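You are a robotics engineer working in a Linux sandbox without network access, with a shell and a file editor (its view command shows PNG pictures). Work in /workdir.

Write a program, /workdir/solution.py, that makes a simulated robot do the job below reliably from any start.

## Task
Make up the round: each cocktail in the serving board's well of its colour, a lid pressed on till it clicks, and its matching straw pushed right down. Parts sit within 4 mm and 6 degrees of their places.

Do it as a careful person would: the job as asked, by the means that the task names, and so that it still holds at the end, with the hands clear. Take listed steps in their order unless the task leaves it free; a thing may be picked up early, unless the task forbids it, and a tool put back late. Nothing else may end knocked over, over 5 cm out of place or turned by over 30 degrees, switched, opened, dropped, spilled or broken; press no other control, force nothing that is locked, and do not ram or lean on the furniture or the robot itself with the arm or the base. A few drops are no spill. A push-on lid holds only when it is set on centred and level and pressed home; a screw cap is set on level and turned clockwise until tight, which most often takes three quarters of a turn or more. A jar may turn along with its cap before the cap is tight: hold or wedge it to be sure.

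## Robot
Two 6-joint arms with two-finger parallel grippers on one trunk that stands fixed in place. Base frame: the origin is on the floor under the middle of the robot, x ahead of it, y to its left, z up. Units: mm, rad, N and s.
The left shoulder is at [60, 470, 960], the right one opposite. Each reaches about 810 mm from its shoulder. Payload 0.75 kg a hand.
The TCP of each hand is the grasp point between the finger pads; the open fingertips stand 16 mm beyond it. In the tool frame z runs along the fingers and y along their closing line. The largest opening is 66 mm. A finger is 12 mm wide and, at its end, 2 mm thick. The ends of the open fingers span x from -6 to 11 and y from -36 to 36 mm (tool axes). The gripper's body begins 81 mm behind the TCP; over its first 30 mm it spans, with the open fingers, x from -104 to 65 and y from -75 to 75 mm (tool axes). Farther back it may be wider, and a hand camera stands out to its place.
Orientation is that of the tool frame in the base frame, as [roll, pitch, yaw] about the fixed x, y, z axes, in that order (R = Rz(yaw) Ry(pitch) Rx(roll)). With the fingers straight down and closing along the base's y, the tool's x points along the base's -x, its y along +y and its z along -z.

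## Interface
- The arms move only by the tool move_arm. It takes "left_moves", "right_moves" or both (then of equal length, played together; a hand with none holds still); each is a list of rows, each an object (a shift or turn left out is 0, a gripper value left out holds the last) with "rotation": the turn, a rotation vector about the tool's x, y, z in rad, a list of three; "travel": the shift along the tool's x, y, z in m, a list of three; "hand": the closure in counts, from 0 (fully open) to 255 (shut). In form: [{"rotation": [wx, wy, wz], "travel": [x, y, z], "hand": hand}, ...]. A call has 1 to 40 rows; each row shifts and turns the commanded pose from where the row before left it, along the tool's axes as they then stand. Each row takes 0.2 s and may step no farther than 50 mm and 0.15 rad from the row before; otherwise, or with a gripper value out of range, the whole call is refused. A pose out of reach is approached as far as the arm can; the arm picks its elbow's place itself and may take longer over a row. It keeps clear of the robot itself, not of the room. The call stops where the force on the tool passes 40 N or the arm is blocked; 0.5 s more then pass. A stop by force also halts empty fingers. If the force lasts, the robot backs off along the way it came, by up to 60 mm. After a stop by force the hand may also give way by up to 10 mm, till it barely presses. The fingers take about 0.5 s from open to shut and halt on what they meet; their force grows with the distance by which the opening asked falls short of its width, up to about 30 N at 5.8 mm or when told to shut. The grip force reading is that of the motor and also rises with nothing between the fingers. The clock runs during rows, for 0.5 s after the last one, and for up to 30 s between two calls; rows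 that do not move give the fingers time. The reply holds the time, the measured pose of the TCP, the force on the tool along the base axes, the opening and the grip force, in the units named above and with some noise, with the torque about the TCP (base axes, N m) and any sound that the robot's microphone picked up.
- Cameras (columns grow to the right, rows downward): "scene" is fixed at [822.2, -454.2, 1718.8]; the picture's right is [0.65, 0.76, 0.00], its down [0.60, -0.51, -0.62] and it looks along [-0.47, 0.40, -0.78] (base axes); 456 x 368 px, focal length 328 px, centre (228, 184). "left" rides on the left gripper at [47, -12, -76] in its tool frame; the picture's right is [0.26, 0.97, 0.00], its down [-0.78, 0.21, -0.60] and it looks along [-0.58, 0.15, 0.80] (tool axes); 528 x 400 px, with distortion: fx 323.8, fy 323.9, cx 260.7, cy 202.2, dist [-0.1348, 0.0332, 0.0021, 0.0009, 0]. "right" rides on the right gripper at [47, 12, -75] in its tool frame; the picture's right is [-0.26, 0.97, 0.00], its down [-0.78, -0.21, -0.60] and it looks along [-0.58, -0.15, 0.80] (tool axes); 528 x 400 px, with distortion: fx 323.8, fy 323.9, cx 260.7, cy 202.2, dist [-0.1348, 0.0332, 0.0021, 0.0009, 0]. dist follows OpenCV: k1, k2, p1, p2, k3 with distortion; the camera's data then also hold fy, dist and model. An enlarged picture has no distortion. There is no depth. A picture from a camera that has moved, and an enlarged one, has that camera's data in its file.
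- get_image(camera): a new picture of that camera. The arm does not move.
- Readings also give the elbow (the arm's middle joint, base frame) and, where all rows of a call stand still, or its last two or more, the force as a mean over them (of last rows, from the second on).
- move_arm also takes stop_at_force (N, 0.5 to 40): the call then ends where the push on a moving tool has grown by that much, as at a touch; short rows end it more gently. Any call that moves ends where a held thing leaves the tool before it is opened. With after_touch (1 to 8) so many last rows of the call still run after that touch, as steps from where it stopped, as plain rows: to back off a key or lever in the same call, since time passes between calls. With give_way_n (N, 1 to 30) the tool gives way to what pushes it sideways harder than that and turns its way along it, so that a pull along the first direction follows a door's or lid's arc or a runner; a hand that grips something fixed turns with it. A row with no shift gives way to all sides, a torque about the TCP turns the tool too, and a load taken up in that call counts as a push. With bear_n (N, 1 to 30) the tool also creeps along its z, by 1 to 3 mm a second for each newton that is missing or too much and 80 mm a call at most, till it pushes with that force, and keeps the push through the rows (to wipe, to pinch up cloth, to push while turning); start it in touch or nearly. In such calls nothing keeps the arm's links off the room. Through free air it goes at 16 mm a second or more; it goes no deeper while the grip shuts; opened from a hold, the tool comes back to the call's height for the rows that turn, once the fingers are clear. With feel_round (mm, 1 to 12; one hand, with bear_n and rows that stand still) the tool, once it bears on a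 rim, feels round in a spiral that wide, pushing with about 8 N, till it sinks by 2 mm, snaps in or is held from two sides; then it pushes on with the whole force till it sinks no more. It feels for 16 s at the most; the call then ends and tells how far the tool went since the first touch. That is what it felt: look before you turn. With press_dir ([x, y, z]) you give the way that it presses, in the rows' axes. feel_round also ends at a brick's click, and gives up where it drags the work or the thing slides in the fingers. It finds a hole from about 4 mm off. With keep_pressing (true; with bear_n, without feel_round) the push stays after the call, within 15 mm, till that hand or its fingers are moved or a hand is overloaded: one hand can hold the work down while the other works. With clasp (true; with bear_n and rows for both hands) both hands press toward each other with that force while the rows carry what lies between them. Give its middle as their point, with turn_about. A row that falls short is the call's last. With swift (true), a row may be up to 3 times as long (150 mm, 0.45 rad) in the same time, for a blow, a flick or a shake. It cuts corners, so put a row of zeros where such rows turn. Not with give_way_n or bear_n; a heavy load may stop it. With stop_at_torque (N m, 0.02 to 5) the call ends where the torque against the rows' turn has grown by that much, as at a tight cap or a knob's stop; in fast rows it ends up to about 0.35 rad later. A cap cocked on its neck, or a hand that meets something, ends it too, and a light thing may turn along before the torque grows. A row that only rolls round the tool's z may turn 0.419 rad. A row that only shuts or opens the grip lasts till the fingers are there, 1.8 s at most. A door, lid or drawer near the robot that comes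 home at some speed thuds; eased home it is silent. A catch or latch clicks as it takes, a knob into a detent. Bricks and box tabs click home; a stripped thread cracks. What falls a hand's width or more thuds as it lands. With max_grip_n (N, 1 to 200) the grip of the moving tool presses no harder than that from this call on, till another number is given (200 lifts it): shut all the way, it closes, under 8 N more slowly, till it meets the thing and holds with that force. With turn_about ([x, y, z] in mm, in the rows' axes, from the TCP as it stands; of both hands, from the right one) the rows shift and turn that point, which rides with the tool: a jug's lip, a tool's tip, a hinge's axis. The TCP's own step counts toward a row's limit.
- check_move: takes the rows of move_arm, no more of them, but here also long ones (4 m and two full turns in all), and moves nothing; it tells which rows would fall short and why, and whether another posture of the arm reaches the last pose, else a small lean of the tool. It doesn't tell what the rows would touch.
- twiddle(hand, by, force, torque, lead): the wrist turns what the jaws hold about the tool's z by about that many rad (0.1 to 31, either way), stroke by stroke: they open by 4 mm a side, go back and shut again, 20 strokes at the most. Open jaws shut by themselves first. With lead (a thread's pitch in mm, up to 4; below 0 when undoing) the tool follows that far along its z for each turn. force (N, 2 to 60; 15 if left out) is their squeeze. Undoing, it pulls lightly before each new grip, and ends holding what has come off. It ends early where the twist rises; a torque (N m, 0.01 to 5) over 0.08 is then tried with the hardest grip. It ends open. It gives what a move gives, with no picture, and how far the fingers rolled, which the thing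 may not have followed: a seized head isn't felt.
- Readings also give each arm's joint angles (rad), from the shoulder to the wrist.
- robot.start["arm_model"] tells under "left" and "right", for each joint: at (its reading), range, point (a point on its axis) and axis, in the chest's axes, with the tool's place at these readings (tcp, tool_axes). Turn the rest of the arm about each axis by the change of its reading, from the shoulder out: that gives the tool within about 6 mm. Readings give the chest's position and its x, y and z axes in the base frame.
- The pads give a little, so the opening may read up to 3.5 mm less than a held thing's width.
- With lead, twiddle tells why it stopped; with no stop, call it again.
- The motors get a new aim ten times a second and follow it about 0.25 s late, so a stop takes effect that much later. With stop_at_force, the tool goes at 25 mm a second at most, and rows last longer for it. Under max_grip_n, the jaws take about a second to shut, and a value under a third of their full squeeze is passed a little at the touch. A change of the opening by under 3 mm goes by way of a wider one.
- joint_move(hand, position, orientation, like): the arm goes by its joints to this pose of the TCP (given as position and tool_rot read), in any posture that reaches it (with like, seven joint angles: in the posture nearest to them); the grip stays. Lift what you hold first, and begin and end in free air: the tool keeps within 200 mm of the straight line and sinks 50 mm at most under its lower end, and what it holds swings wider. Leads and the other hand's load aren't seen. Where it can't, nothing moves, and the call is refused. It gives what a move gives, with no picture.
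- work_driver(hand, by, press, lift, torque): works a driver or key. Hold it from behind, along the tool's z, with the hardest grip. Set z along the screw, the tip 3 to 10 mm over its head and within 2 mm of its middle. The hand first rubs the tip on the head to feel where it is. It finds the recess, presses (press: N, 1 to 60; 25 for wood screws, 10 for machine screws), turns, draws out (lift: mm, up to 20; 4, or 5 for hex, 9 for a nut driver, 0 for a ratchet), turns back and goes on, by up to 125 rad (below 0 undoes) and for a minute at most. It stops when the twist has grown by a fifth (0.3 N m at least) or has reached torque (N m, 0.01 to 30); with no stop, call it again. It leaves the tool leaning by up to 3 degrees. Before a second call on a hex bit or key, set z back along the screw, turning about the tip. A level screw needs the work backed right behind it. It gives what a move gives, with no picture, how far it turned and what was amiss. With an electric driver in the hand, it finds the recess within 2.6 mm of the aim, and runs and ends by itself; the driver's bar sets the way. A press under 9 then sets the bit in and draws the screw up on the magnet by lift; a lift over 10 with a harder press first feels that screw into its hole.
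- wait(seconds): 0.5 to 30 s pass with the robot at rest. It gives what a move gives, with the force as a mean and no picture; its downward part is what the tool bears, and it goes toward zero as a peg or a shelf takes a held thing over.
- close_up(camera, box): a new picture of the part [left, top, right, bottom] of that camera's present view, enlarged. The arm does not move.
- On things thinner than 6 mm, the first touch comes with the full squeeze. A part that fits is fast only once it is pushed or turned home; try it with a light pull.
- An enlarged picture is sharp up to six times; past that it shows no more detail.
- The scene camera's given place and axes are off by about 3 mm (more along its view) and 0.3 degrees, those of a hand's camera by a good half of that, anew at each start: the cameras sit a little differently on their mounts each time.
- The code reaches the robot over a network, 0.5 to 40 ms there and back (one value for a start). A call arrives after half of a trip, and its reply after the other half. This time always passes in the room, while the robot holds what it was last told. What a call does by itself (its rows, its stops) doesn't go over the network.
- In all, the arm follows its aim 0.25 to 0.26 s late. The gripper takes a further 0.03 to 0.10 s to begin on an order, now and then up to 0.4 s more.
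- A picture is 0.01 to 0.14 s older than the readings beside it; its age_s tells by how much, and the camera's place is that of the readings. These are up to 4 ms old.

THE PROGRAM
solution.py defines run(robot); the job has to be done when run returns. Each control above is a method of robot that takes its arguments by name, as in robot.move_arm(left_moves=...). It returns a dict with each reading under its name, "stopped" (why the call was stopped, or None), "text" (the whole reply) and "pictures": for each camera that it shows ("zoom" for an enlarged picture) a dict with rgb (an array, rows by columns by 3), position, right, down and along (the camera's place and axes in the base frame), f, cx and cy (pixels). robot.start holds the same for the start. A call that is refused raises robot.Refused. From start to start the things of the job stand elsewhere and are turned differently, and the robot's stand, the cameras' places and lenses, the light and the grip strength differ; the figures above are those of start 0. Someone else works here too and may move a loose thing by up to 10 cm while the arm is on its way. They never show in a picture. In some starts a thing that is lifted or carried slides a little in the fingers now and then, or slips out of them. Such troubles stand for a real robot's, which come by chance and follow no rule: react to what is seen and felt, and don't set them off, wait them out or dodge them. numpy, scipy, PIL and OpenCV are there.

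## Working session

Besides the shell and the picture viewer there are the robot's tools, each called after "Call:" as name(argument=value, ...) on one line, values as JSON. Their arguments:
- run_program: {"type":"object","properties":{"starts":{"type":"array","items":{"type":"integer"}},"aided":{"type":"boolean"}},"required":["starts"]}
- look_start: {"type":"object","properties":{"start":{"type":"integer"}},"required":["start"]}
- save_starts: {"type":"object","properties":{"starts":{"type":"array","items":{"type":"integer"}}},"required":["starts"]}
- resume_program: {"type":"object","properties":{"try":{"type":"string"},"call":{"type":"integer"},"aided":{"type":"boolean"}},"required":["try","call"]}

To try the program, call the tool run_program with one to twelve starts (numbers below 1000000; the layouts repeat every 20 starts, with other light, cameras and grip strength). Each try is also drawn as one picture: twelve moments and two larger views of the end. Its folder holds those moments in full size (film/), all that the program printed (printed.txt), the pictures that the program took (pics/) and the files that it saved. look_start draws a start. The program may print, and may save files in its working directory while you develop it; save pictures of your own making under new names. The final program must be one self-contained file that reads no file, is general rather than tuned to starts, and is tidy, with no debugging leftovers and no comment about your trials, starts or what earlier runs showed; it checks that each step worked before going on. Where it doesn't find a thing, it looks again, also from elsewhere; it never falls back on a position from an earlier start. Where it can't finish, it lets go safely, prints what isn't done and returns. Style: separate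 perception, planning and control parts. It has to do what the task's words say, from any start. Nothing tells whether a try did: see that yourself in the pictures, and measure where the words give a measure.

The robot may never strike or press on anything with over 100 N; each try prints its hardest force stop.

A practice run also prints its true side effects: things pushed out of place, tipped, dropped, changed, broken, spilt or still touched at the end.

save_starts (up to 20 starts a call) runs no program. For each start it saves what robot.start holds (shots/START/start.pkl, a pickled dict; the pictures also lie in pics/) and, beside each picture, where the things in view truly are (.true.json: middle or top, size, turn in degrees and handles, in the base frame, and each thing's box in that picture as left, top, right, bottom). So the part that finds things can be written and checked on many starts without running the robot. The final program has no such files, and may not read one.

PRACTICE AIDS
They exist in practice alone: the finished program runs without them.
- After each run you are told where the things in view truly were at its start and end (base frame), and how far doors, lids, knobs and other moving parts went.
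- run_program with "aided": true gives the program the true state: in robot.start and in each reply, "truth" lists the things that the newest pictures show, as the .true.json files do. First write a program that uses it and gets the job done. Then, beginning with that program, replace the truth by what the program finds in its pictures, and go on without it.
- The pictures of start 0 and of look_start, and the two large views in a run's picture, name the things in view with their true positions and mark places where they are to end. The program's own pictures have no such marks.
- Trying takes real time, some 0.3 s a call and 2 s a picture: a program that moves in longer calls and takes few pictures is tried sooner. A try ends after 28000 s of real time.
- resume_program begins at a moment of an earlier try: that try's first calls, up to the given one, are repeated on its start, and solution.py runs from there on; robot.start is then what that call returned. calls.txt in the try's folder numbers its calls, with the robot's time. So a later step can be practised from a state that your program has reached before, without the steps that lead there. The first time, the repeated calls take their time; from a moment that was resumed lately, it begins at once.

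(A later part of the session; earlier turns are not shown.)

```bash
cd /workdir; cat src/c_hand.py src/d_find.py
```

```text
def hand_balls(gap):
    """Balls (x, y, z, radius) that fill a hand, in its tool frame."""
    balls = []
    for z, low, high, thick in FINGER_SLICES:
        for x in np.linspace(low + thick / 2, high - thick / 2, 3):
            balls += [(x, side * (gap + thick) / 2, z, 0.6 * thick) for side in (-1, 1)]
    balls += [(0, y, -88, 24) for y in range(-54, 55, 18)]
    balls += [(x, y, -88, 25) for x in (25, 51) for y in (-15, 0, 15)]
    balls += [(x, y, -106, 18) for x in (-35, -65, -93) for y in (-9, 9)]
    balls += [(0, 0, z, 42) for z in (-125, -160, -200)]
    return np.array(balls, float)


def placed_balls(balls, pose):
    return np.column_stack([pose.apply(balls[:, :3]), balls[:, 3]])


class Hand(Mount):
    """Where a hand truly is: its reading, mended by a Kalman filter that the pictures feed.

    The filter's state holds six numbers each for: the joints' offsets, their give under the
    arm's weight, a shift of the base, a shift of the tool, and a rest that holds only nearby.
    """

    LOCAL = slack(1.3, lean=0.3 * DEG)

    def __init__(self, start, side):
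        super().__init__(Pose((0, 0, 0)))
        self.side = side
        self.linkage = Linkage(start, side)
        self.state = np.zeros(30)
        self.covariance = block_diag(
            np.diag(np.square([1.0, 1.0, 1.2, 2.0, 2.5, 2.0]) * DEG ** 2),
            np.diag(np.square([0.01, 0.5, 0.5, 0.7, 0.7, 0.1]) * DEG ** 2),
            slack(8.0, 2.0, 0.2 * DEG, 0.5 * DEG), slack(2.0, lean=0.3 * DEG), self.LOCAL)
        self.read = self.gap = None
        self.note(start)

    def note(self, reply):
        """Takes over the readings of a reply."""
        turn = Rotation.from_euler("xyz", reply[self.side + "_tool_rot"]).as_matrix()
        read = Pose(reply[self.side + "_position"], turn)
        step = (self.read or read).step_to(read)
        kept = math.exp(-norm(step[:3]) / 300 - norm(step[3:]) / 1.5)
        fade = np.r_[np.ones(24), np.full(6, kept)]
        self.state *= fade
        self.covariance *= np.outer(fade, fade)
        self.covariance[24:, 24:] += (1 - kept ** 2) * self.LOCAL
        self.read, self.gap = read, reply[self.side + "_finger_gap"]
        self.update()

    def update(self):
        influence = self.influence(self.read)
        error = influence @ self.state
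        self.pose = self.read.moved(error[:3], error[3:])
        self.doubt = influence @ self.covariance @ influence.T + slack(0.25, lean=0.05 * DEG)

    def influence(self, read):
        """How the state shifts and turns the tool at a reading."""
        jacobian = self.linkage.jacobian(self.linkage.joints(read))
        weight = (jacobian[2] - 100 * np.cross(jacobian[3:].T, read.axis)[:, 2]) / [1, 400, 300, 70, 70, 70]
        base = np.eye(6)
        base[:3, 3:] = -skew(read.pos - self.linkage.base.pos)
        return np.hstack([jacobian, jacobian * weight, base, block_diag(read.rot, read.rot), np.eye(6)])

    def reading_at(self, pose):
        """What the readings will be when the tool truly has this pose."""
        read = pose
        for _ in range(3):
            error = self.influence(read) @ self.state
            read = pose.moved(-error[:3], -error[3:])
        return read

    def learn(self, doubt):
        """Takes over the pose that a fit has given the hand, with the doubt left by that fit."""
        influence, before = self.influence(self.read), self.doubt
        gain = self.covariance @ influence.T @ np.linalg.inv(before)
        self.state += gain @ (self.read.step_to(self.pose) - influence @ self.state)
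        self.covariance -= gain @ (before - doubt) @ gain.T
        self.update()

    def arm_balls(self, pose, gap):
        """Balls that fill the whole arm with its tool at a pose."""
        frames = self.linkage.frames(self.linkage.joints(pose))
        shoulder, elbow, wrist = (frame.pos for frame in frames[:3])
        links = np.vstack([np.linspace(shoulder, elbow, 8), np.linspace(elbow, wrist, 8)])
        return np.vstack([placed_balls(hand_balls(gap), pose), np.column_stack([links, np.full(16, 45.0)])])

    @property
    def balls(self):
        return self.arm_balls(self.pose, self.gap)


class Cameras:
    """Takes the pictures."""

    def __init__(self, robot, hands):
        self.robot, self.hands = robot, hands
        pictures = robot.start["pictures"]
        self.bracket = Mount(Pose((0, 0, 0)), pictures["scene"]["position"])
        self.bracket.doubt, self.bracket.looseness = slack(4.0, lean=0.3 * DEG), slack(1.0, lean=0.05 * DEG)
        self.mending = {side: self.seat_of(pictures[side], hand) for side, hand in hands.items()}
        self.whole = {name: self.view_of(name, picture) for name, picture in pictures.items()}

    @staticmethod
    def seat_of(picture, hand):
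        """How a hand's camera sits off its given place, from the fingers that it shows."""
        view = View(picture, Mount(Pose((0, 0, 0))), hand.read)
        view.mount.pivot = view.offset.pos
        fit = Fit([view], [Fingers(Pose((0, 0, 0)))], {view.mount: slack(1.2, lean=0.15 * DEG)})
        if fit.refine(reaches=(6, 5, 4, 3.3, 2.5, 1.7, 1.1, 0.8)).match()[0] < 0.4:
            fit.undo()
        return view.mount.pose

    def view_of(self, name, picture):
        if name == "scene":
            view = View(picture, self.bracket, Pose((0, 0, 0)))
        else:
            view = View(picture, self.hands[name], self.hands[name].read)
            view.offset = self.mending[name] @ view.offset
        for side, hand in self.hands.items():
            fingers = hand_balls(hand.gap)
            view.cover(placed_balls(fingers[fingers[:, 2] > -65], hand.pose) if side == name else hand.balls)
        return view

    def take(self, name):
        return self.view_of(name, self.robot.get_image(camera=name)["pictures"][name])

    def tiles(self):
        """Enlarged pictures of the scene camera that cover the working part of the table."""
        return [self.enlarge("scene", np.array([420.0, y, TABLE_Z + 45]), 215) for y in (-450, -150, 150, 450)]

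    def enlarge(self, name, centre, radius):
        """A new picture of what lies within a radius of a point, as large as it can be had."""
        whole = self.whole[name]
        half = whole.size / 2 * np.clip(2 * radius * whole.scale(centre) / whole.size[1], 1 / 6, 1)
        middle = np.clip(whole.project(centre), half, whole.size - half)
        box = np.clip([middle - half, middle + half], 0, whole.size).ravel()
        return self.view_of(name, self.robot.close_up(camera=name, box=box.tolist())["pictures"]["zoom"])


def probes(feature, points, weight):
    """Part of a template: a feature to be read at points of a thing's own frame."""
    return [(feature, np.asarray(point, float), weight / len(points)) for point in points]


def spots(xs, ys, zs):
    return list(itertools.product(xs, ys, zs))


def label_spots(x):
    return spots(x + np.array([-27, -9, 9, 27]), LABEL_OFFSET + np.array([-7, 7]), [BOARD_SIZE[2]])


class Finder:
    """Slides templates over top-down maps of some views, to tell where things may stand."""

    CELL = 2.5
    CORNER, SHAPE = np.array([120.0, -760.0]), (264, 608)

    def __init__(self, views):
        self.views = views
        self.cells = self.CORNER + self.CELL * np.moveaxis(np.indices(self.SHAPE), 0, -1)
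        self._grids = {}
        self._layers = {}

    def grids(self, height):
        """For each view, the pixels of the map's cells at a height over the table, and their weights."""
        if height not in self._grids:
            points = np.dstack([self.cells, np.full(self.SHAPE, TABLE_Z + height)])
            self._grids[height] = []
            for view in self.views:
                pixels = view.project(points)
                seen = view.shows(pixels) & ~view.screened(points).reshape(self.SHAPE)
                weight = cv2.erode(seen.astype(np.float32), np.ones((3, 3))) * np.minimum(view.scale(points), 1.5) ** 3
                self._grids[height].append((view, pixels.astype(np.float32), weight.astype(np.float32)))
        return self._grids[height]

    def feature_map(self, feature, view, pixels):
        """A feature is a tint, "drink" (any of their tints), "pit" (a dark spot) or an edge's bearing."""
        if feature == "drink":
            return view.sample(np.max([view.tint(colour) for colour in COLOURS], 0), pixels)
        if feature == "wood" or feature in COLOURS:
            return view.sample(view.tint(feature), pixels)
        light = view.sample(cv2.GaussianBlur(view.lab[..., 0], (0, 0), 0.8), pixels)
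        if feature == "pit":
            around = cv2.GaussianBlur(light, (0, 0), 9 / self.CELL)
            return np.clip(3 * (1 - cv2.GaussianBlur(light, (0, 0), 0.6) / (around + 5)), 0, 1)
        slope = (cv2.Sobel(light, -1, 0, 1) + 1j * cv2.Sobel(light, -1, 1, 0)) * np.exp(-1j * feature * DEG) / 4
        edge = np.maximum(np.abs(slope.real) - np.abs(slope.imag), 0)
        return (edge / (edge + 3)).astype(np.float32)

    def layer(self, feature, height):
        key = feature, round(height)
        if key not in self._layers:
            grids = self.grids(key[1])
            total = sum(weight * self.feature_map(feature, view, pixels) for view, pixels, weight in grids)
            self._layers[key] = total / (sum(weight for _, _, weight in grids) + 1e-6)
        return self._layers[key]

    def peaks(self, template, yaws=(0,), count=4, apart=40):
        """The poses on the table at which a template scores best."""
        rows, columns = self.SHAPE
        best, best_yaw = np.full(self.SHAPE, -9, np.float32), np.zeros(self.SHAPE)
        for yaw in yaws:
            score, turn = np.zeros(self.SHAPE, np.float32), rotation(UP * yaw * DEG)
            for feature, point, weight in template:
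                i, j = np.round((turn @ point)[:2] / self.CELL).astype(int)
                score[max(-i, 0):rows - max(i, 0), max(-j, 0):columns - max(j, 0)] += weight * self.layer(
                    feature, point[2])[max(i, 0):rows - max(-i, 0), max(j, 0):columns - max(-j, 0)]
            best_yaw[score > best] = yaw
            best = np.maximum(best, score)
        poses = []
        for _ in range(count):
            cell = np.unravel_index(best.argmax(), self.SHAPE)
            poses.append(Pose([*self.cells[cell], TABLE_Z], rotation(UP * best_yaw[cell] * DEG)))
            best[np.linalg.norm(self.cells - self.cells[cell], axis=-1) < apart] = -9
        return poses

    def tint_at(self, colour, points):
        """The mean of a tint at base-frame points, in the view that shows most of it."""
        return max(float(view.sample(view.tint(colour), view.project(points)[None]).mean()) for view in self.views)

    def boards(self):
        top = [BOARD_SIZE[2]]
        template = (probes("drink", sum(map(label_spots, Board.SLOTS), []), 1.0)
                    + probes("wood", spots((-165, -86, 0, 86, 165), (-34, 0, 20, 42), top), 1.0)
                    + probes("wood", spots((-150, -50, 50, 150), (-85, 85), top), -0.3))
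        return self.peaks(template, range(-180, 180, 3), 2)

    def colour_order(self, board_pose):
        tints = {(colour, x): self.tint_at(colour, board_pose.apply(label_spots(x)))
                 for colour in COLOURS for x in Board.SLOTS}
        return max(itertools.permutations(COLOURS), key=lambda order: sum(map(tints.get, zip(order, Board.SLOTS))))

    def stands(self):
        top = [STAND_SIZE[2]]
        template = (probes("wood", spots((-66, -34, 0, 34, 66), (-16, 0, 16), top + [STAND_SIZE[2] / 4]), 1.0)
                    + probes("wood", spots((-60, -20, 20, 60), (-36, 36), top) + spots((-86, 86), (-12, 12), top), -0.8)
                    + probes("drink", spots(Stand.SLOTS, [0], (80, 110, 140)), 0.5))
        return self.peaks(template, range(-90, 90, 4), 4, 25)

    def cups(self, colour):
        drink = [*ring(10, DRINK_LEVEL, 6).points, *ring(21, DRINK_LEVEL, 12).points, *ring(14, 10, 6).points]
        return self.peaks(probes(colour, drink, 1.0) + probes(colour, ring(38, DRINK_LEVEL, 16).points, -0.5))

    def lids(self):
        template = probes("pit", [UP * (LID_HEIGHT - 3)], 0.35)
        for angle in range(0, 360, 15):
            template += probes(angle % 180, [heading(angle * DEG) * LID_RADIUS + UP * LID_SKIRT], 1 / 24)
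        return self.peaks(template, count=10, apart=30)

    def lying_straws(self, colour):
        along = np.linspace(-62, 62, 13)
        template = (probes(colour, spots(along, [0], [STRAW_RADIUS]), 1.0)
                    + probes(colour, spots(along[::2], (-11, 11), [STRAW_RADIUS]) + spots((-80, 80), [0], [4]), -0.7))
        lying = Pose([-STRAW_LENGTH / 2, 0, STRAW_RADIUS], rotation([0, math.pi / 2, 0]))
        return [pose @ lying for pose in self.peaks(template, range(-90, 90, 3), 2)]


STANDING = slack(1.5, 0.05, spin=0.5 * DEG)
SEATED = slack(1.0, 0.6, 1.0 * DEG)
HELD = slack(1.5, lean=2.0 * DEG)
SURE, DOUBTFUL, FEW = 0.55, 0.4, 20


class World:
    """What is known of the things. Those not in `things` have yet to be found."""

    def __init__(self, cameras):
        self.cameras = cameras
        nowhere = Pose((0, 0, 0))
        self.board, self.stand = Board(nowhere), Stand(nowhere)
        self.cups = {colour: Cup(nowhere, colour) for colour in COLOURS}
        self.lids = [Lid(nowhere) for _ in COLOURS]
        self.straws = {colour: Straw(nowhere, colour) for colour in COLOURS}
        self.all = [self.board, self.stand, *self.cups.values(), *self.lids, *self.straws.values()]
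        self.things = []
        self.nearest = math.inf  # the least x at which a thing was seen to stand: there is table

    @property
    def missing(self):
        return [thing for thing in self.all if thing not in self.things]

    def lose(self, thing):
        self.things[:] = [other for other in self.things if not other.rides_on(thing)]

    def fit(self, views):
        """A fit of all that is known to some views, each mount as free as its doubt allows."""
        mounts = [view.mount for view in views] + self.things + [t.carrier for t in self.things if t.carrier]
        return Fit(views, self.things, {mount: mount.doubt for mount in mounts})

    def look(self, views, thing=None, support=None):
        """Brings everything in line with new views; tells whether they bear out a thing and its support."""
        for widening, searches in ((1, (5,)), (16, (16, 6))):
            fit = self.fit(views)
            for sought in filter(None, (thing, support)):
                fit.free[sought] = sought.doubt + (widening - 1) * sought.looseness
            fit.refine(searches)
            if isinstance(thing, Straw) and abs(slide := self.slide(thing, views)) > 2:
                shift = Pose(UP * slide)
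                fit.prior[thing], thing.seat = fit.prior[thing] @ shift, thing.seat @ shift
                fit.refine()
            share, count = fit.match([thing]) if thing else (1.0, FEW)
            if share >= SURE and count >= FEW and not (support and self.belied(support, fit, DOUBTFUL)):
                fit.keep()
                return True
            fit.undo()
        return False

    @staticmethod
    def belied(thing, fit, least):
        """Whether a fit's pictures show enough of a thing's place to tell that it is not there."""
        share, count = fit.match([thing])
        return count >= 2 * FEW and share < least

    def slide(self, straw, views):
        """How far a straw lies along its own axis from where it is thought to be."""
        along = np.arange(-90.0, STRAW_LENGTH + 90)
        points, tints = straw.pose.apply(along[:, None] * UP), []
        for view in views:
            pixels = view.project(points)
            seen = view.shows(pixels) & ~view.screened(points)
            for other in self.things:
                if other is not straw:
                    seen &= ~other.hides(points, view.camera.pos, 2.0)
            tints.append(np.where(seen, view.sample(view.tint(straw.colour), pixels[None])[0], np.nan))
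        seen = ~np.isnan(tints)
        votes = np.nansum(np.array(tints) - 0.6, 0) / np.maximum(seen.sum(0), 1)
        slides = along[:-int(STRAW_LENGTH) + 1]
        scores = np.convolve(votes, np.ones(int(STRAW_LENGTH)), "valid") - 0.03 * np.abs(slides)
        return slides[scores.argmax()] if scores.max() > scores[slides == 0][0] + 1 else 0.0

    def sight_hand(self, view):
        """Finds where a hand is that may be far off its readings, from the things that it sees."""
        fit = self.fit([view])
        share, count = fit.aim(view, 55, np.arange(-8, 9, 2) * DEG).refine((12, 5)).match()
        if share >= SURE and count >= 100:
            fit.keep()
            return True
        fit.undo()
        return False

    def trial(self, thing, views, pose, carrier, looseness, searches):
        """How well a thing fits the views near a pose: the share, the samples, and the fitted pose."""
        thing.put(pose, carrier, looseness)
        others = [other for other in self.things if not other.rides_on(thing)]
        fit = Fit(views, [thing], {thing: 16 * looseness}, others).refine(searches)
        if carrier is None and any(type(o) is type(thing) and norm(o.pose.pos - thing.pose.pos) < 45 for o in others):
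            return 0.0, 0, thing.pose
        return (*fit.match(), thing.pose)

    def candidates(self, thing, finder):
        """The poses, carriers and loosenesses with which a missing thing might turn up."""
        if thing is self.board:
            poses = finder.boards()
            if not any(cup.carrier is thing for cup in self.cups.values()):
                thing.arrange(finder.colour_order(poses[0]))
        elif thing is self.stand:
            poses = [min(pose, pose.moved(turn=UP * math.pi), key=lambda p: norm(p.step_to(thing.pose)[3:]))
                     for pose in finder.stands()]
        elif isinstance(thing, Cup):
            poses = finder.cups(thing.colour)
        elif isinstance(thing, Lid):
            poses = finder.lids()
        else:
            return self.straw_candidates(thing, finder)
        return [(pose, None, STANDING) for pose in poses]

    def straw_candidates(self, straw, finder):
        found = [(pose, None, slack(1.5, 0.3, 0.8 * DEG)) for pose in finder.lying_straws(straw.colour)]
        if self.stand in self.things:
            found += [(self.stand.pose @ Pose([x, 0, STAND_FLOOR]), self.stand, SEATED) for x in Stand.SLOTS]
        line = spots([0], [0], np.linspace(50, STRAW_LENGTH - 5, 12))
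        return [c for c in found if finder.tint_at(straw.colour, c[0].apply(line)) > 0.15]

    def survey(self, views):
        """Checks the known things against views of the table, and seeks the missing ones there."""
        finder = Finder(views)
        for thing in self.all:
            if any(thing.rides_on(hand) for hand in self.cameras.hands.values()):
                continue
            known, state = thing in self.things, (thing.pose, thing.carrier, thing.looseness)
            if known or thing.carrier in self.things:
                share, count, _ = self.trial(thing, views, *state, (6,))
                thing.put(*state)
                if (known and count < FEW) or share >= (DOUBTFUL + SURE) / 2:
                    self.things += [] if known else [thing]
                    continue
                self.lose(thing)
            trials = [(*self.trial(thing, views, *c, (10, 4)), *c[1:]) for c in self.candidates(thing, finder)]
            best = max((t for t in trials if t[0] >= SURE and t[1] >= FEW),
                       key=lambda t: (t[3] is not None, t[0]), default=None)
            thing.put(*(best[2:] if best else state))
            self.things += [thing] if best else []

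    def reconcile(self, views):
        """Fits the cameras and the things to one another, and takes the outcome as the frame to work in."""
        fit = self.fit(views)
        for thing in self.things:
            if thing.carrier is None:
                fit.free[thing] = thing.looseness + slack(12.0, 0)
        fit.refine((5,)).keep()
        for mount in [self.cameras.bracket, *self.things]:
            mount.doubt = mount.looseness
        self.nearest = min([self.nearest] + [thing.pose.pos[0] for thing in self.things])
```

```bash
cd /workdir; cat src/f_plan.py src/g_control.py
```

```text
# ======================================================================================
# Planning: grips, ways and places to watch from
# ======================================================================================

PAD_MIDDLE = 3.0
STANDOFF, LIFT = 55.0, 45.0
TABLE_ALLOWANCE = 9.0
CLUTTER_TOP = TABLE_Z + 100
RELAY_COST, HANDOVER_COST = 4.0, 8.0


@dataclass(frozen=True)
class Hold:
    """How a kind of thing is held."""

    height: float   # of the pinch, above the thing's foot
    depth: float    # of the pinch, along the fingers from the TCP
    opening: float  # of the fingers before and after the pinch
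    width: float    # of the thing at the pinch
    tilts: range    # of the hand, in degrees
    best_tilt: float

    @property
    def pinch(self):
        return np.array([PAD_MIDDLE, 0, self.depth])

    def tool(self, pose, azimuth, tilt):
        """The tool pose that pinches a thing of this pose."""
        axes = rotation(turn_between(UP, pose.axis)) @ hand_axes(azimuth, tilt)
        return Pose(pose.apply(UP * self.height) - axes @ self.pinch, axes)


HOLDS = {
    Cup: Hold(52.0, 2.0, 66.0, 55.0, range(10, 56, 5), 25),
    Lid: Hold(20.0, 9.0, 40.0, 2 * SPOUT_RADIUS, range(5, 51, 5), 20),
    Straw: Hold(STRAW_LENGTH - 12, 6.0, 26.0, 2 * STRAW_RADIUS, range(15, 81, 5), 35),
}


def holds_for(thing):
    hold = HOLDS[type(thing)]
    if isinstance(thing.carrier, Hand):
        return [replace(hold, height=height) for height in (90.0, 75.0, 60.0, 45.0)]
    return [hold]


@dataclass
class Place:
    """Where a thing's foot is to go, in its carrier's frame."""

    carrier: Mount
    spot: np.ndarray
    depth: float = 0.0        # how far the thing sinks in on its way there
    least_pinch: float = 0.0  # the lowest grip on the thing that leaves room for the fingers there

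    @property
    def pose(self):
        if self.carrier is None:
            return Pose(self.spot)
        return Pose(self.carrier.pose.apply(self.spot), rotation(turn_between(UP, self.carrier.pose.axis)))

    @property
    def entry(self):
        """The height above the place at which a thing is lined up."""
        return self.depth + 8

    @property
    def in_air(self):
        return self.carrier is None and self.spot[2] > CLUTTER_TOP

    def short_by(self, hold):
        """How far above the place a thing has to be let go."""
        return max(self.least_pinch - hold.height, 0.0)

    def miss(self, thing):
        """How far a thing is beside the place, where it enters it, and how far above it."""
        above = self.pose.local(thing.pose.pos)[2]
        return norm(self.pose.local(thing.pose.apply(UP * max(self.depth - above, 0)))[:2]), above

    def guides(self, thing):
        aside, above = self.miss(thing)
        return aside < 3.5 and -4 < above < self.depth - 2 and thing.pose.lean < 6 * DEG

    def holds(self, thing):
        return self.guides(thing) and self.miss(thing)[1] < 2.5


def well_place(board, colour):
    return Place(board, board.well(colour), BOARD_SIZE[2] - WELL_FLOOR)


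def lid_place(cup):
    return Place(cup, UP * LID_HOME, CUP_HEIGHT - LID_HOME)


def straw_place(lid):
    depth = LID_HOME + LID_HEIGHT - STRAW_HOME
    return Place(lid, UP * (STRAW_HOME - LID_HOME), depth, depth + 18)


@dataclass
class Errand:
    """One hand takes a thing to a place: to its goal, or to a station on the way there."""

    cost: float
    hand: Hand = None
    thing: Thing = None
    hold: Hold = None
    take: Pose = None   # the tool's pose at the pick
    leave: Pose = None  # and at the place
    place: Place = None
    goal: Place = None
    origin: Pose = None  # where the thing may be put back


def cheapest(errands):
    return min(errands, key=lambda errand: errand.cost, default=Errand(math.inf))


def backed_off(pose, distance=STANDOFF):
    return pose.moved(-distance * pose.axis)


def shortfall(value, least, enough):
    """A cost that is nil for a value that is enough, 4 at the least value, and infinite below it."""
    return math.inf if value < least else 4 * (max(enough - value, 0) / (enough - least)) ** 2


def awkwardness(hand, pose):
    """The cost of a tool pose near the end of the arm's reach, or with a nearly straight wrist."""
    joints, limits = hand.linkage.joints(pose), hand.linkage.limits
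    return (shortfall(hand.linkage.spare_reach(pose), 12, 45) + shortfall(joints[4] / DEG, 13, 30)
            + shortfall(np.minimum(joints - limits[:, 0], limits[:, 1] - joints).min() / DEG, 6, 15))


def distance_between(balls, others):
    return float((cdist(balls[:, :3], others[:, :3]) - balls[:, 3:] - others[:, 3]).min())


def share_in_sight(points, eye, balls):
    return 1 - balls_hide(np.array(points, float), eye, balls).mean()


class Planner:
    def __init__(self, world):
        self.world, self.hands = world, world.cameras.hands
        self.scene_eye = world.cameras.whole["scene"].camera.pos
        self.tried = Counter()

    def other(self, hand):
        return self.hands[SIDES[hand.side == SIDES[0]]]

    def nearest_hand(self, thing):
        return min(self.hands.values(), key=lambda hand: norm(hand.linkage.base.pos - thing.pose.pos))

    def clearance(self, balls, *ignore):
        """The least distance from some balls to the table and the things."""
        gaps = [thing.distance(balls[:, :3]) for thing in self.world.things
                if not any(thing.rides_on(other) for other in ignore)]
        return float((np.min([balls[:, 2] - TABLE_Z + TABLE_ALLOWANCE, *gaps], 0) - balls[:, 3]).min())

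    # ---------------------------------------------------------------- grips

    def stance(self, hand, thing, pose, tool_at, lift, hold):
        """The best azimuth for a hand that holds a thing at a pose, is lifted, and backs off open."""
        straight = bearing(pose.pos - hand.linkage.base.pos)
        azimuths = straight + np.array(sorted(range(-70, 71, 10), key=abs)) * DEG
        opened, shut = hand_balls(hold.opening), hand_balls(hold.width)
        giver = thing.carrier.balls if thing.carrier is self.other(hand) and pose.pos[2] > CLUTTER_TOP else None
        options = [(math.inf, None)]
        for azimuth in azimuths:
            tool = tool_at(azimuth)
            poses = [tool, backed_off(tool), tool.moved(UP * lift)]
            cost = max(awkwardness(hand, p) for p in poses) + 3 * (1 - math.cos(azimuth_of(tool) - straight))
            if cost < min(options, key=first)[0]:
                swept = [placed_balls(opened, backed_off(tool, STANDOFF * share)) for share in (0, 0.2, 0.5, 1)]
                swept += [placed_balls(shut, tool.moved(UP * lift * share)) for share in (0, 0.5, 1)]
                room = self.clearance(np.vstack(swept), thing)
                if giver is not None:
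                    room = min(room, distance_between(hand.arm_balls(tool, hold.opening), giver) - 10)
                options.append((cost + shortfall(room, 3, 16), tool))
        return min(options, key=first)

    def errand(self, hand, thing, place):
        """The best grip with which one hand can take a thing to a place; grips that failed cost more."""
        lift = 0.0 if isinstance(thing.carrier, Hand) or place.guides(thing) else LIFT
        best = Errand(math.inf)
        for hold in holds_for(thing):
            short_by = place.short_by(hold)
            stops = (place.pose.moved(UP * short_by), place.entry - short_by), (thing.pose, lift)
            for tilt in sorted(hold.tilts, key=lambda t: abs(t - hold.best_tilt)):
                cost = ((tilt - hold.best_tilt) / 18) ** 2 + short_by / 25 + self.tried[hand, thing, tilt // 10]
                tools = []
                for pose, rise in stops:
                    if cost < best.cost:
                        extra, tool = self.stance(hand, thing, pose, lambda a: hold.tool(pose, a, tilt * DEG),
                                                  rise, hold)
                        cost, tools = cost + extra, [tool] + tools
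                if cost < best.cost:
                    best = Errand(cost, hand, thing, hold, *tools, place, place, thing.pose)
        return best

    def discourage(self, errand):
        tilt = round(180 - (errand.origin.inverse() @ errand.take).lean / DEG)
        self.tried[errand.hand, errand.thing, tilt // 10] += 1

    def stations(self, thing, in_air=False):
        """Free places just before the board, where one hand can leave a thing for the other."""
        board = self.world.board.pose
        before = -math.copysign(BOARD_SIZE[1] / 2 + LID_RADIUS + 12, board.rot[0, 1])
        if in_air:
            return [Place(None, board.apply([x, before / 2, 165])) for x in range(-120, 121, 60)]
        spots = board.apply([(x, before, 0) for x in range(-150, 151, 60)]) * [1, 1, 0] + UP * TABLE_Z
        others = [other for other in self.world.things if other is not thing]
        return [Place(None, spot) for spot in spots if spot[0] > self.world.nearest - 15
                and min(other.distance([spot + UP * LID_SKIRT])[0] for other in others) > LID_RADIUS + 10]

    def bring(self, thing, goal):
        """The errand that takes a thing to its goal, or to a station from which the other hand goes on."""
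        best = cheapest(self.errand(hand, thing, goal) for hand in self.hands.values())
        hand = self.nearest_hand(thing)
        for station in self.stations(thing, isinstance(thing, Straw)):
            toll = HANDOVER_COST if station.in_air else RELAY_COST
            leg = self.errand(hand, thing, station) if best.cost > toll else best
            if leg.cost + toll < best.cost:
                seat, thing.pose = thing.seat, station.pose
                onward = self.errand(self.other(hand), thing, goal)
                thing.seat = seat
                best = cheapest([best, replace(leg, cost=leg.cost + toll + onward.cost, goal=goal)])
        return best

    def urgency(self, errand):
        """Things that change sides come first, and far places before those that would be in their way."""
        last = errand.hand if errand.place is errand.goal else self.other(errand.hand)
        return last is not self.nearest_hand(errand.thing), norm(errand.goal.pose.pos - last.linkage.base.pos)

    def delivery(self, errand):
        """The pose for a held thing at its place, turned about its axis as suits the hand; or None."""
        place, grasp = errand.place, errand.thing.seat.inverse()
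        short_by = place.short_by(errand.hold)
        pose = place.pose.moved(UP * short_by)
        _, tool = self.stance(errand.hand, errand.thing, pose,
                              lambda a: pose @ Pose((0, 0, 0), rotation(UP * (a - azimuth_of(grasp)))) @ grasp,
                              place.entry - short_by, errand.hold)
        return tool and tool @ errand.thing.seat

    # ---------------------------------------------------------------- ways

    def route(self, hand, goal):
        """Legs that lead to a goal: up, across over everything, and down."""
        held = [thing for thing in self.world.things if thing.carrier is hand]
        balls = np.vstack([hand_balls(hand.gap)] + [placed_balls(thing.balls, thing.seat) for thing in held])
        other, ends = self.other(hand).balls, (hand.pose, goal)
        lows = [(placed_balls(balls, end)[:, 2] - balls[:, 3]).min() for end in ends]
        apart = min(35, *(distance_between(hand.arm_balls(end, hand.gap), other) for end in ends))
        upright = any(isinstance(thing, Cup) for thing in held)
        options = []
        for rise, bend in itertools.product(range(0, 151, 15), (0, 70, 140) if upright else (0, None, 70, 140)):
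            start, end = (self.within_reach(hand, end.moved(UP * max(CLUTTER_TOP + rise - low, 0)))
                          for end, low in zip(ends, lows))
            way = self.way(hand, start, end, bend)
            swept = np.vstack([placed_balls(balls, pose) for pose in way])
            joints = np.array([hand.linkage.joints(pose) for pose in way]) / DEG
            flaw = min(self.clearance(swept, *self.hands.values()) - 18,
                       (swept[:, 2] - swept[:, 3]).min() - CLUTTER_TOP + 12,
                       min(distance_between(hand.arm_balls(pose, hand.gap), other) for pose in way[::2]) - apart + 5,
                       3 * (min(map(hand.linkage.spare_reach, way)) - 8), 3 * (joints[:, 4].min() - 12),
                       3 * (170 - np.abs(joints).max()), 60 - np.abs(np.diff(joints, axis=0)).max(), 0)
            options.append((flaw, [start, way, goal]))
            if flaw == 0:
                break
        return max(options, key=first)[1]

    @staticmethod
    def way(hand, start, end, bend):
        """Poses on a line that is bent toward the shoulder; with no bend given, a swing of the joints."""
        shares = np.linspace(0, 1, 8 + int(norm(end.pos - start.pos) / 20))
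        if bend is None:
            here, there = hand.linkage.joints(start), hand.linkage.joints(end)
            return [hand.linkage.tool(here + share * (there - here)) for share in shares]
        inward = unit(flat(2 * hand.linkage.base.pos - start.pos - end.pos))
        return [start.toward(end, share).moved(inward * bend * math.sin(math.pi * share)) for share in shares]

    @staticmethod
    def within_reach(hand, pose):
        inward = unit(flat(hand.linkage.base.pos - pose.pos))
        for _ in range(100):
            if hand.linkage.spare_reach(pose) < 12:
                pose = pose.moved(2 * inward)
        return pose

    # ---------------------------------------------------------------- places to wait and to watch from

    def rest(self, hand):
        """A drawn-back tool pose that leaves the table in the scene camera's sight."""
        shoulder = hand.linkage.base.pos
        inward = -math.copysign(1, shoulder[1])
        table = spots(range(250, 601, 50), range(-560, 561, 40), [TABLE_Z + 20])
        options = []
        for swing, distance in itertools.product(range(-30, 71, 20), (200, 270)):
            spot = flat(shoulder) + distance * heading(inward * swing * DEG) + UP * (TABLE_Z + 250)
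            tool = Pose(spot, hand_axes(bearing([420, 0.3 * shoulder[1], 0] - spot), 15 * DEG))
            seen = share_in_sight(table, self.scene_eye, hand.arm_balls(tool, FULL_GAP) + [0, 0, 0, 15])
            options.append((awkwardness(hand, tool) + ((swing - 20) / 60) ** 2 - 60 * seen, tool))
        return min(options, key=first)[1]

    def lookouts(self, hand):
        """Tool poses from which a hand's camera sees its half of the table, part by part."""
        shoulder = hand.linkage.base.pos
        inward = -math.copysign(1, shoulder[1])
        tools = [Pose(flat(shoulder) + distance * heading(inward * swing * DEG) + UP * (TABLE_Z + 260),
                      hand_axes(inward * turn * DEG, 0.0))
                 for swing, distance, turn in ((0, 220, 0), (45, 300, 10), (65, 450, 20), (15, 380, 60))]
        return [tool for tool in tools
                if distance_between(hand.arm_balls(tool, FULL_GAP), self.other(hand).balls) > 35]

    def post(self, errand):
        """Where the idle hand waits: clear of the working arm, with its camera on the errand's place."""
        worker, hand = errand.hand, self.other(errand.hand)
        over = [pose.moved(UP * 110) for pose in (errand.take, errand.leave)]
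        stops = [worker.pose, errand.take, errand.leave, backed_off(errand.take), backed_off(errand.leave)]
        stops += [over[0].toward(over[1], share) for share in np.linspace(0, 1, 6)]
        swept = np.vstack([worker.arm_balls(pose, FULL_GAP) for pose in stops])
        at_place = worker.arm_balls(errand.leave.moved(UP * errand.place.entry), errand.hold.width)
        target = errand.place.pose.apply(UP * errand.place.entry)
        scenery = target + np.array(spots((-30, 0, 30), (-30, 0, 30), (-20, 20)))
        lens, glance = self.world.cameras.whole[hand.side].offset.pos, 30 * DEG

        def cost(tool):
            eye, balls = tool.apply(lens), hand.arm_balls(tool, FULL_GAP)
            sight = unit(eye - target)
            askew = norm(turn_between(-sight, tool.rot @ [-math.sin(glance), 0, math.cos(glance)]))
            return (awkwardness(hand, tool) + shortfall(distance_between(balls, swept), 25, 60)
                    + shortfall(self.clearance(balls, *self.hands.values()), 25, 60)
                    + shortfall(tool.pos[2] - CLUTTER_TOP, 20, 50) + shortfall(-askew / DEG, -22, -8)
                    - 20 * share_in_sight(scenery, self.scene_eye, balls + [0, 0, 0, 15])
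                    - 6 * share_in_sight(scenery, eye, at_place)
                    + 3 * max(sight @ unit(self.scene_eye - target), 0) ** 4
                    + ((math.asin(sight[2]) / DEG - 33) / 15) ** 2 + abs(norm(eye - target) - 330) / 100)

        options = [(cost(hand.pose) - 1.5, hand.pose), (1e3, self.rest(hand))]
        outward = math.copysign(1, hand.linkage.base.pos[1])
        for swing, rise, distance in itertools.product(range(70, 161, 15), (24, 33, 42), (330, 400, 480, 560)):
            sight = heading(outward * swing * DEG) * math.cos(rise * DEG) + UP * math.sin(rise * DEG)
            axes = hand_axes(bearing(-sight), (90 - rise) * DEG - glance)
            tool = Pose(target + distance * sight - axes @ lens, axes)
            options.append((cost(tool), tool))
        return min(options, key=first)[1]

# ======================================================================================
# Control: moving soft arms exactly
# ======================================================================================


class Trouble(Exception):
    """A step that did not work."""


class Arm:
    """Drives one arm. All goals are true poses; the joints' sag and friction are made up for."""

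    # For each joint: how far it hangs behind its aim, how far the aim must lead before it
    # moves (the shoulder's at full stretch), and how far it gives for each N mm.
    SAG = np.array([0.0, 0.0, 12.0, 0.0, -24.0, 0.0]) * 1e-3
    PLAY = np.array([2.2, 18.0, 5.0, 3.0, 4.3, 2.5]) * 1e-3
    GIVE = np.array([23.0, 3.8, 3.0, 40.0, 16.0, 40.0]) * 1e-6

    def __init__(self, robot, hands, side):
        self.robot, self.hands, self.side = robot, hands, side
        self.hand = hands[side]
        self.linkage = self.hand.linkage
        self.lead = np.zeros(6)
        self.push = 0.0
        self.closure = 0
        self.sounds = ""

    def __str__(self):
        return self.side + " arm"

    def play(self, joints):
        stretch = (math.sin(joints[1]) + math.sin(joints[1] + joints[2])) / 2
        return self.PLAY * [1, max(stretch, 0.3), 1, 1, 1, 1]

    def aim(self, joints, lead, push=0.0):
        """The command that holds the joints at these angles and pushes down with that force."""
        play = self.play(joints)
        strain = self.GIVE * -push * self.linkage.jacobian(joints)[2]
        return self.linkage.tool(joints + self.SAG + play * (lead - [0, 1, 0, 0, 0, 0]) + strain)

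    def send(self, aims):
        """Plays the commands that follow the first one."""
        rows = []
        for here, there in zip(aims, aims[1:]):
            step = here.step_to(there)
            parts = math.ceil(max(norm(step[:3]) / 48, norm(step[3:]) / 0.14, 1e-9))
            for part in range(parts):
                axes = here.toward(there, part / parts).rot
                rows.append({"travel": (step[:3] @ axes / parts / 1000).tolist(),
                             "rotation": (step[3:] @ axes / parts).tolist(), "hand": self.closure})
        for index in range(0, len(rows), 40):
            try:
                reply = self.robot.move_arm(**{self.side + "_moves": rows[index:index + 40]})
            except self.robot.Refused as refusal:
                raise Trouble(f"a move of the {self} was refused: {refusal}") from refusal
            for hand in self.hands.values():
                hand.note(reply)
            self.sounds += str(reply.get("heard", ""))
            if reply["stopped"] or "out of reach" in reply["text"]:
                self.push = 0.0
                raise Trouble(f"the {self} was stopped: {reply['stopped'] or 'out of reach'}")

    def move(self, *legs, pace=32.0):
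        """Follows legs (a pose, or a list of poses), easing in and out of each."""
        stops = [self.hand.read]
        joints = self.linkage.joints(stops[0])
        aims = [self.aim(joints, self.lead, self.push)]
        for leg in legs:
            stops = stops[-1:] + [self.hand.reading_at(pose) for pose in (leg if isinstance(leg, list) else [leg])]
            times = np.cumsum([0] + [self.rows_for(a, b, pace) for a, b in zip(stops, stops[1:])])
            count = math.ceil(1.5 * max(times[-1], 0.7))
            for share in np.arange(1, count + 1) / count:
                at = np.interp(share ** 2 * (3 - 2 * share) * times[-1], times, np.arange(len(times)))
                index = min(int(at), len(stops) - 2)
                last, joints = joints, self.linkage.joints(stops[index].toward(stops[index + 1], at - index))
                self.lead = np.clip(self.lead + (joints - last) / 0.0006, -1, 1)
                aims.append(self.aim(joints, self.lead, self.push))
        self.send(aims)

    def rows_for(self, here, there, pace):
        step, swing = here.step_to(there), self.linkage.joints(there) - self.linkage.joints(here)
        return max(norm(step[:3]) / pace, norm(step[3:]) / 0.1, np.abs(swing).max() / 0.2, 1e-6)

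    def settle(self, goal, level=0.8, height=1.5, turn=0.8 * DEG, tries=5):
        """Creeps up to a nearby goal until the tool is within the given bounds of it."""
        for _ in range(tries):
            miss = self.hand.pose.step_to(goal)
            good = np.array([norm(miss[:2]) < level, abs(miss[2]) < height, norm(miss[3:]) < turn])
            if good.all():
                return True
            miss *= np.repeat([1, not good[1], not good[2]], [2, 1, 3]) * (1.0 if norm(miss[:3]) > 4 else 0.75)
            self.move(self.hand.pose.moved(miss[:3], miss[3:]))
        return False

    def press(self, force):
        """Brings the downward push to a force, in such a way that nothing is pushed sideways."""
        joints = self.linkage.joints(self.hand.read)
        pushes = np.linspace(self.push, force, 2 + int(abs(force - self.push) / 2.5))
        self.push = force
        self.send([self.aim(joints, self.lead, push) for push in [*pushes, force, force]])

    def open_to(self, gap):
        """Sets the fingers to an opening; 0 grips what lies between them."""
        closure = round(255 * (1 - gap / FULL_GAP))
        if closure != self.closure:
            self.closure = closure
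            self.send([self.hand.read] * 3)
```

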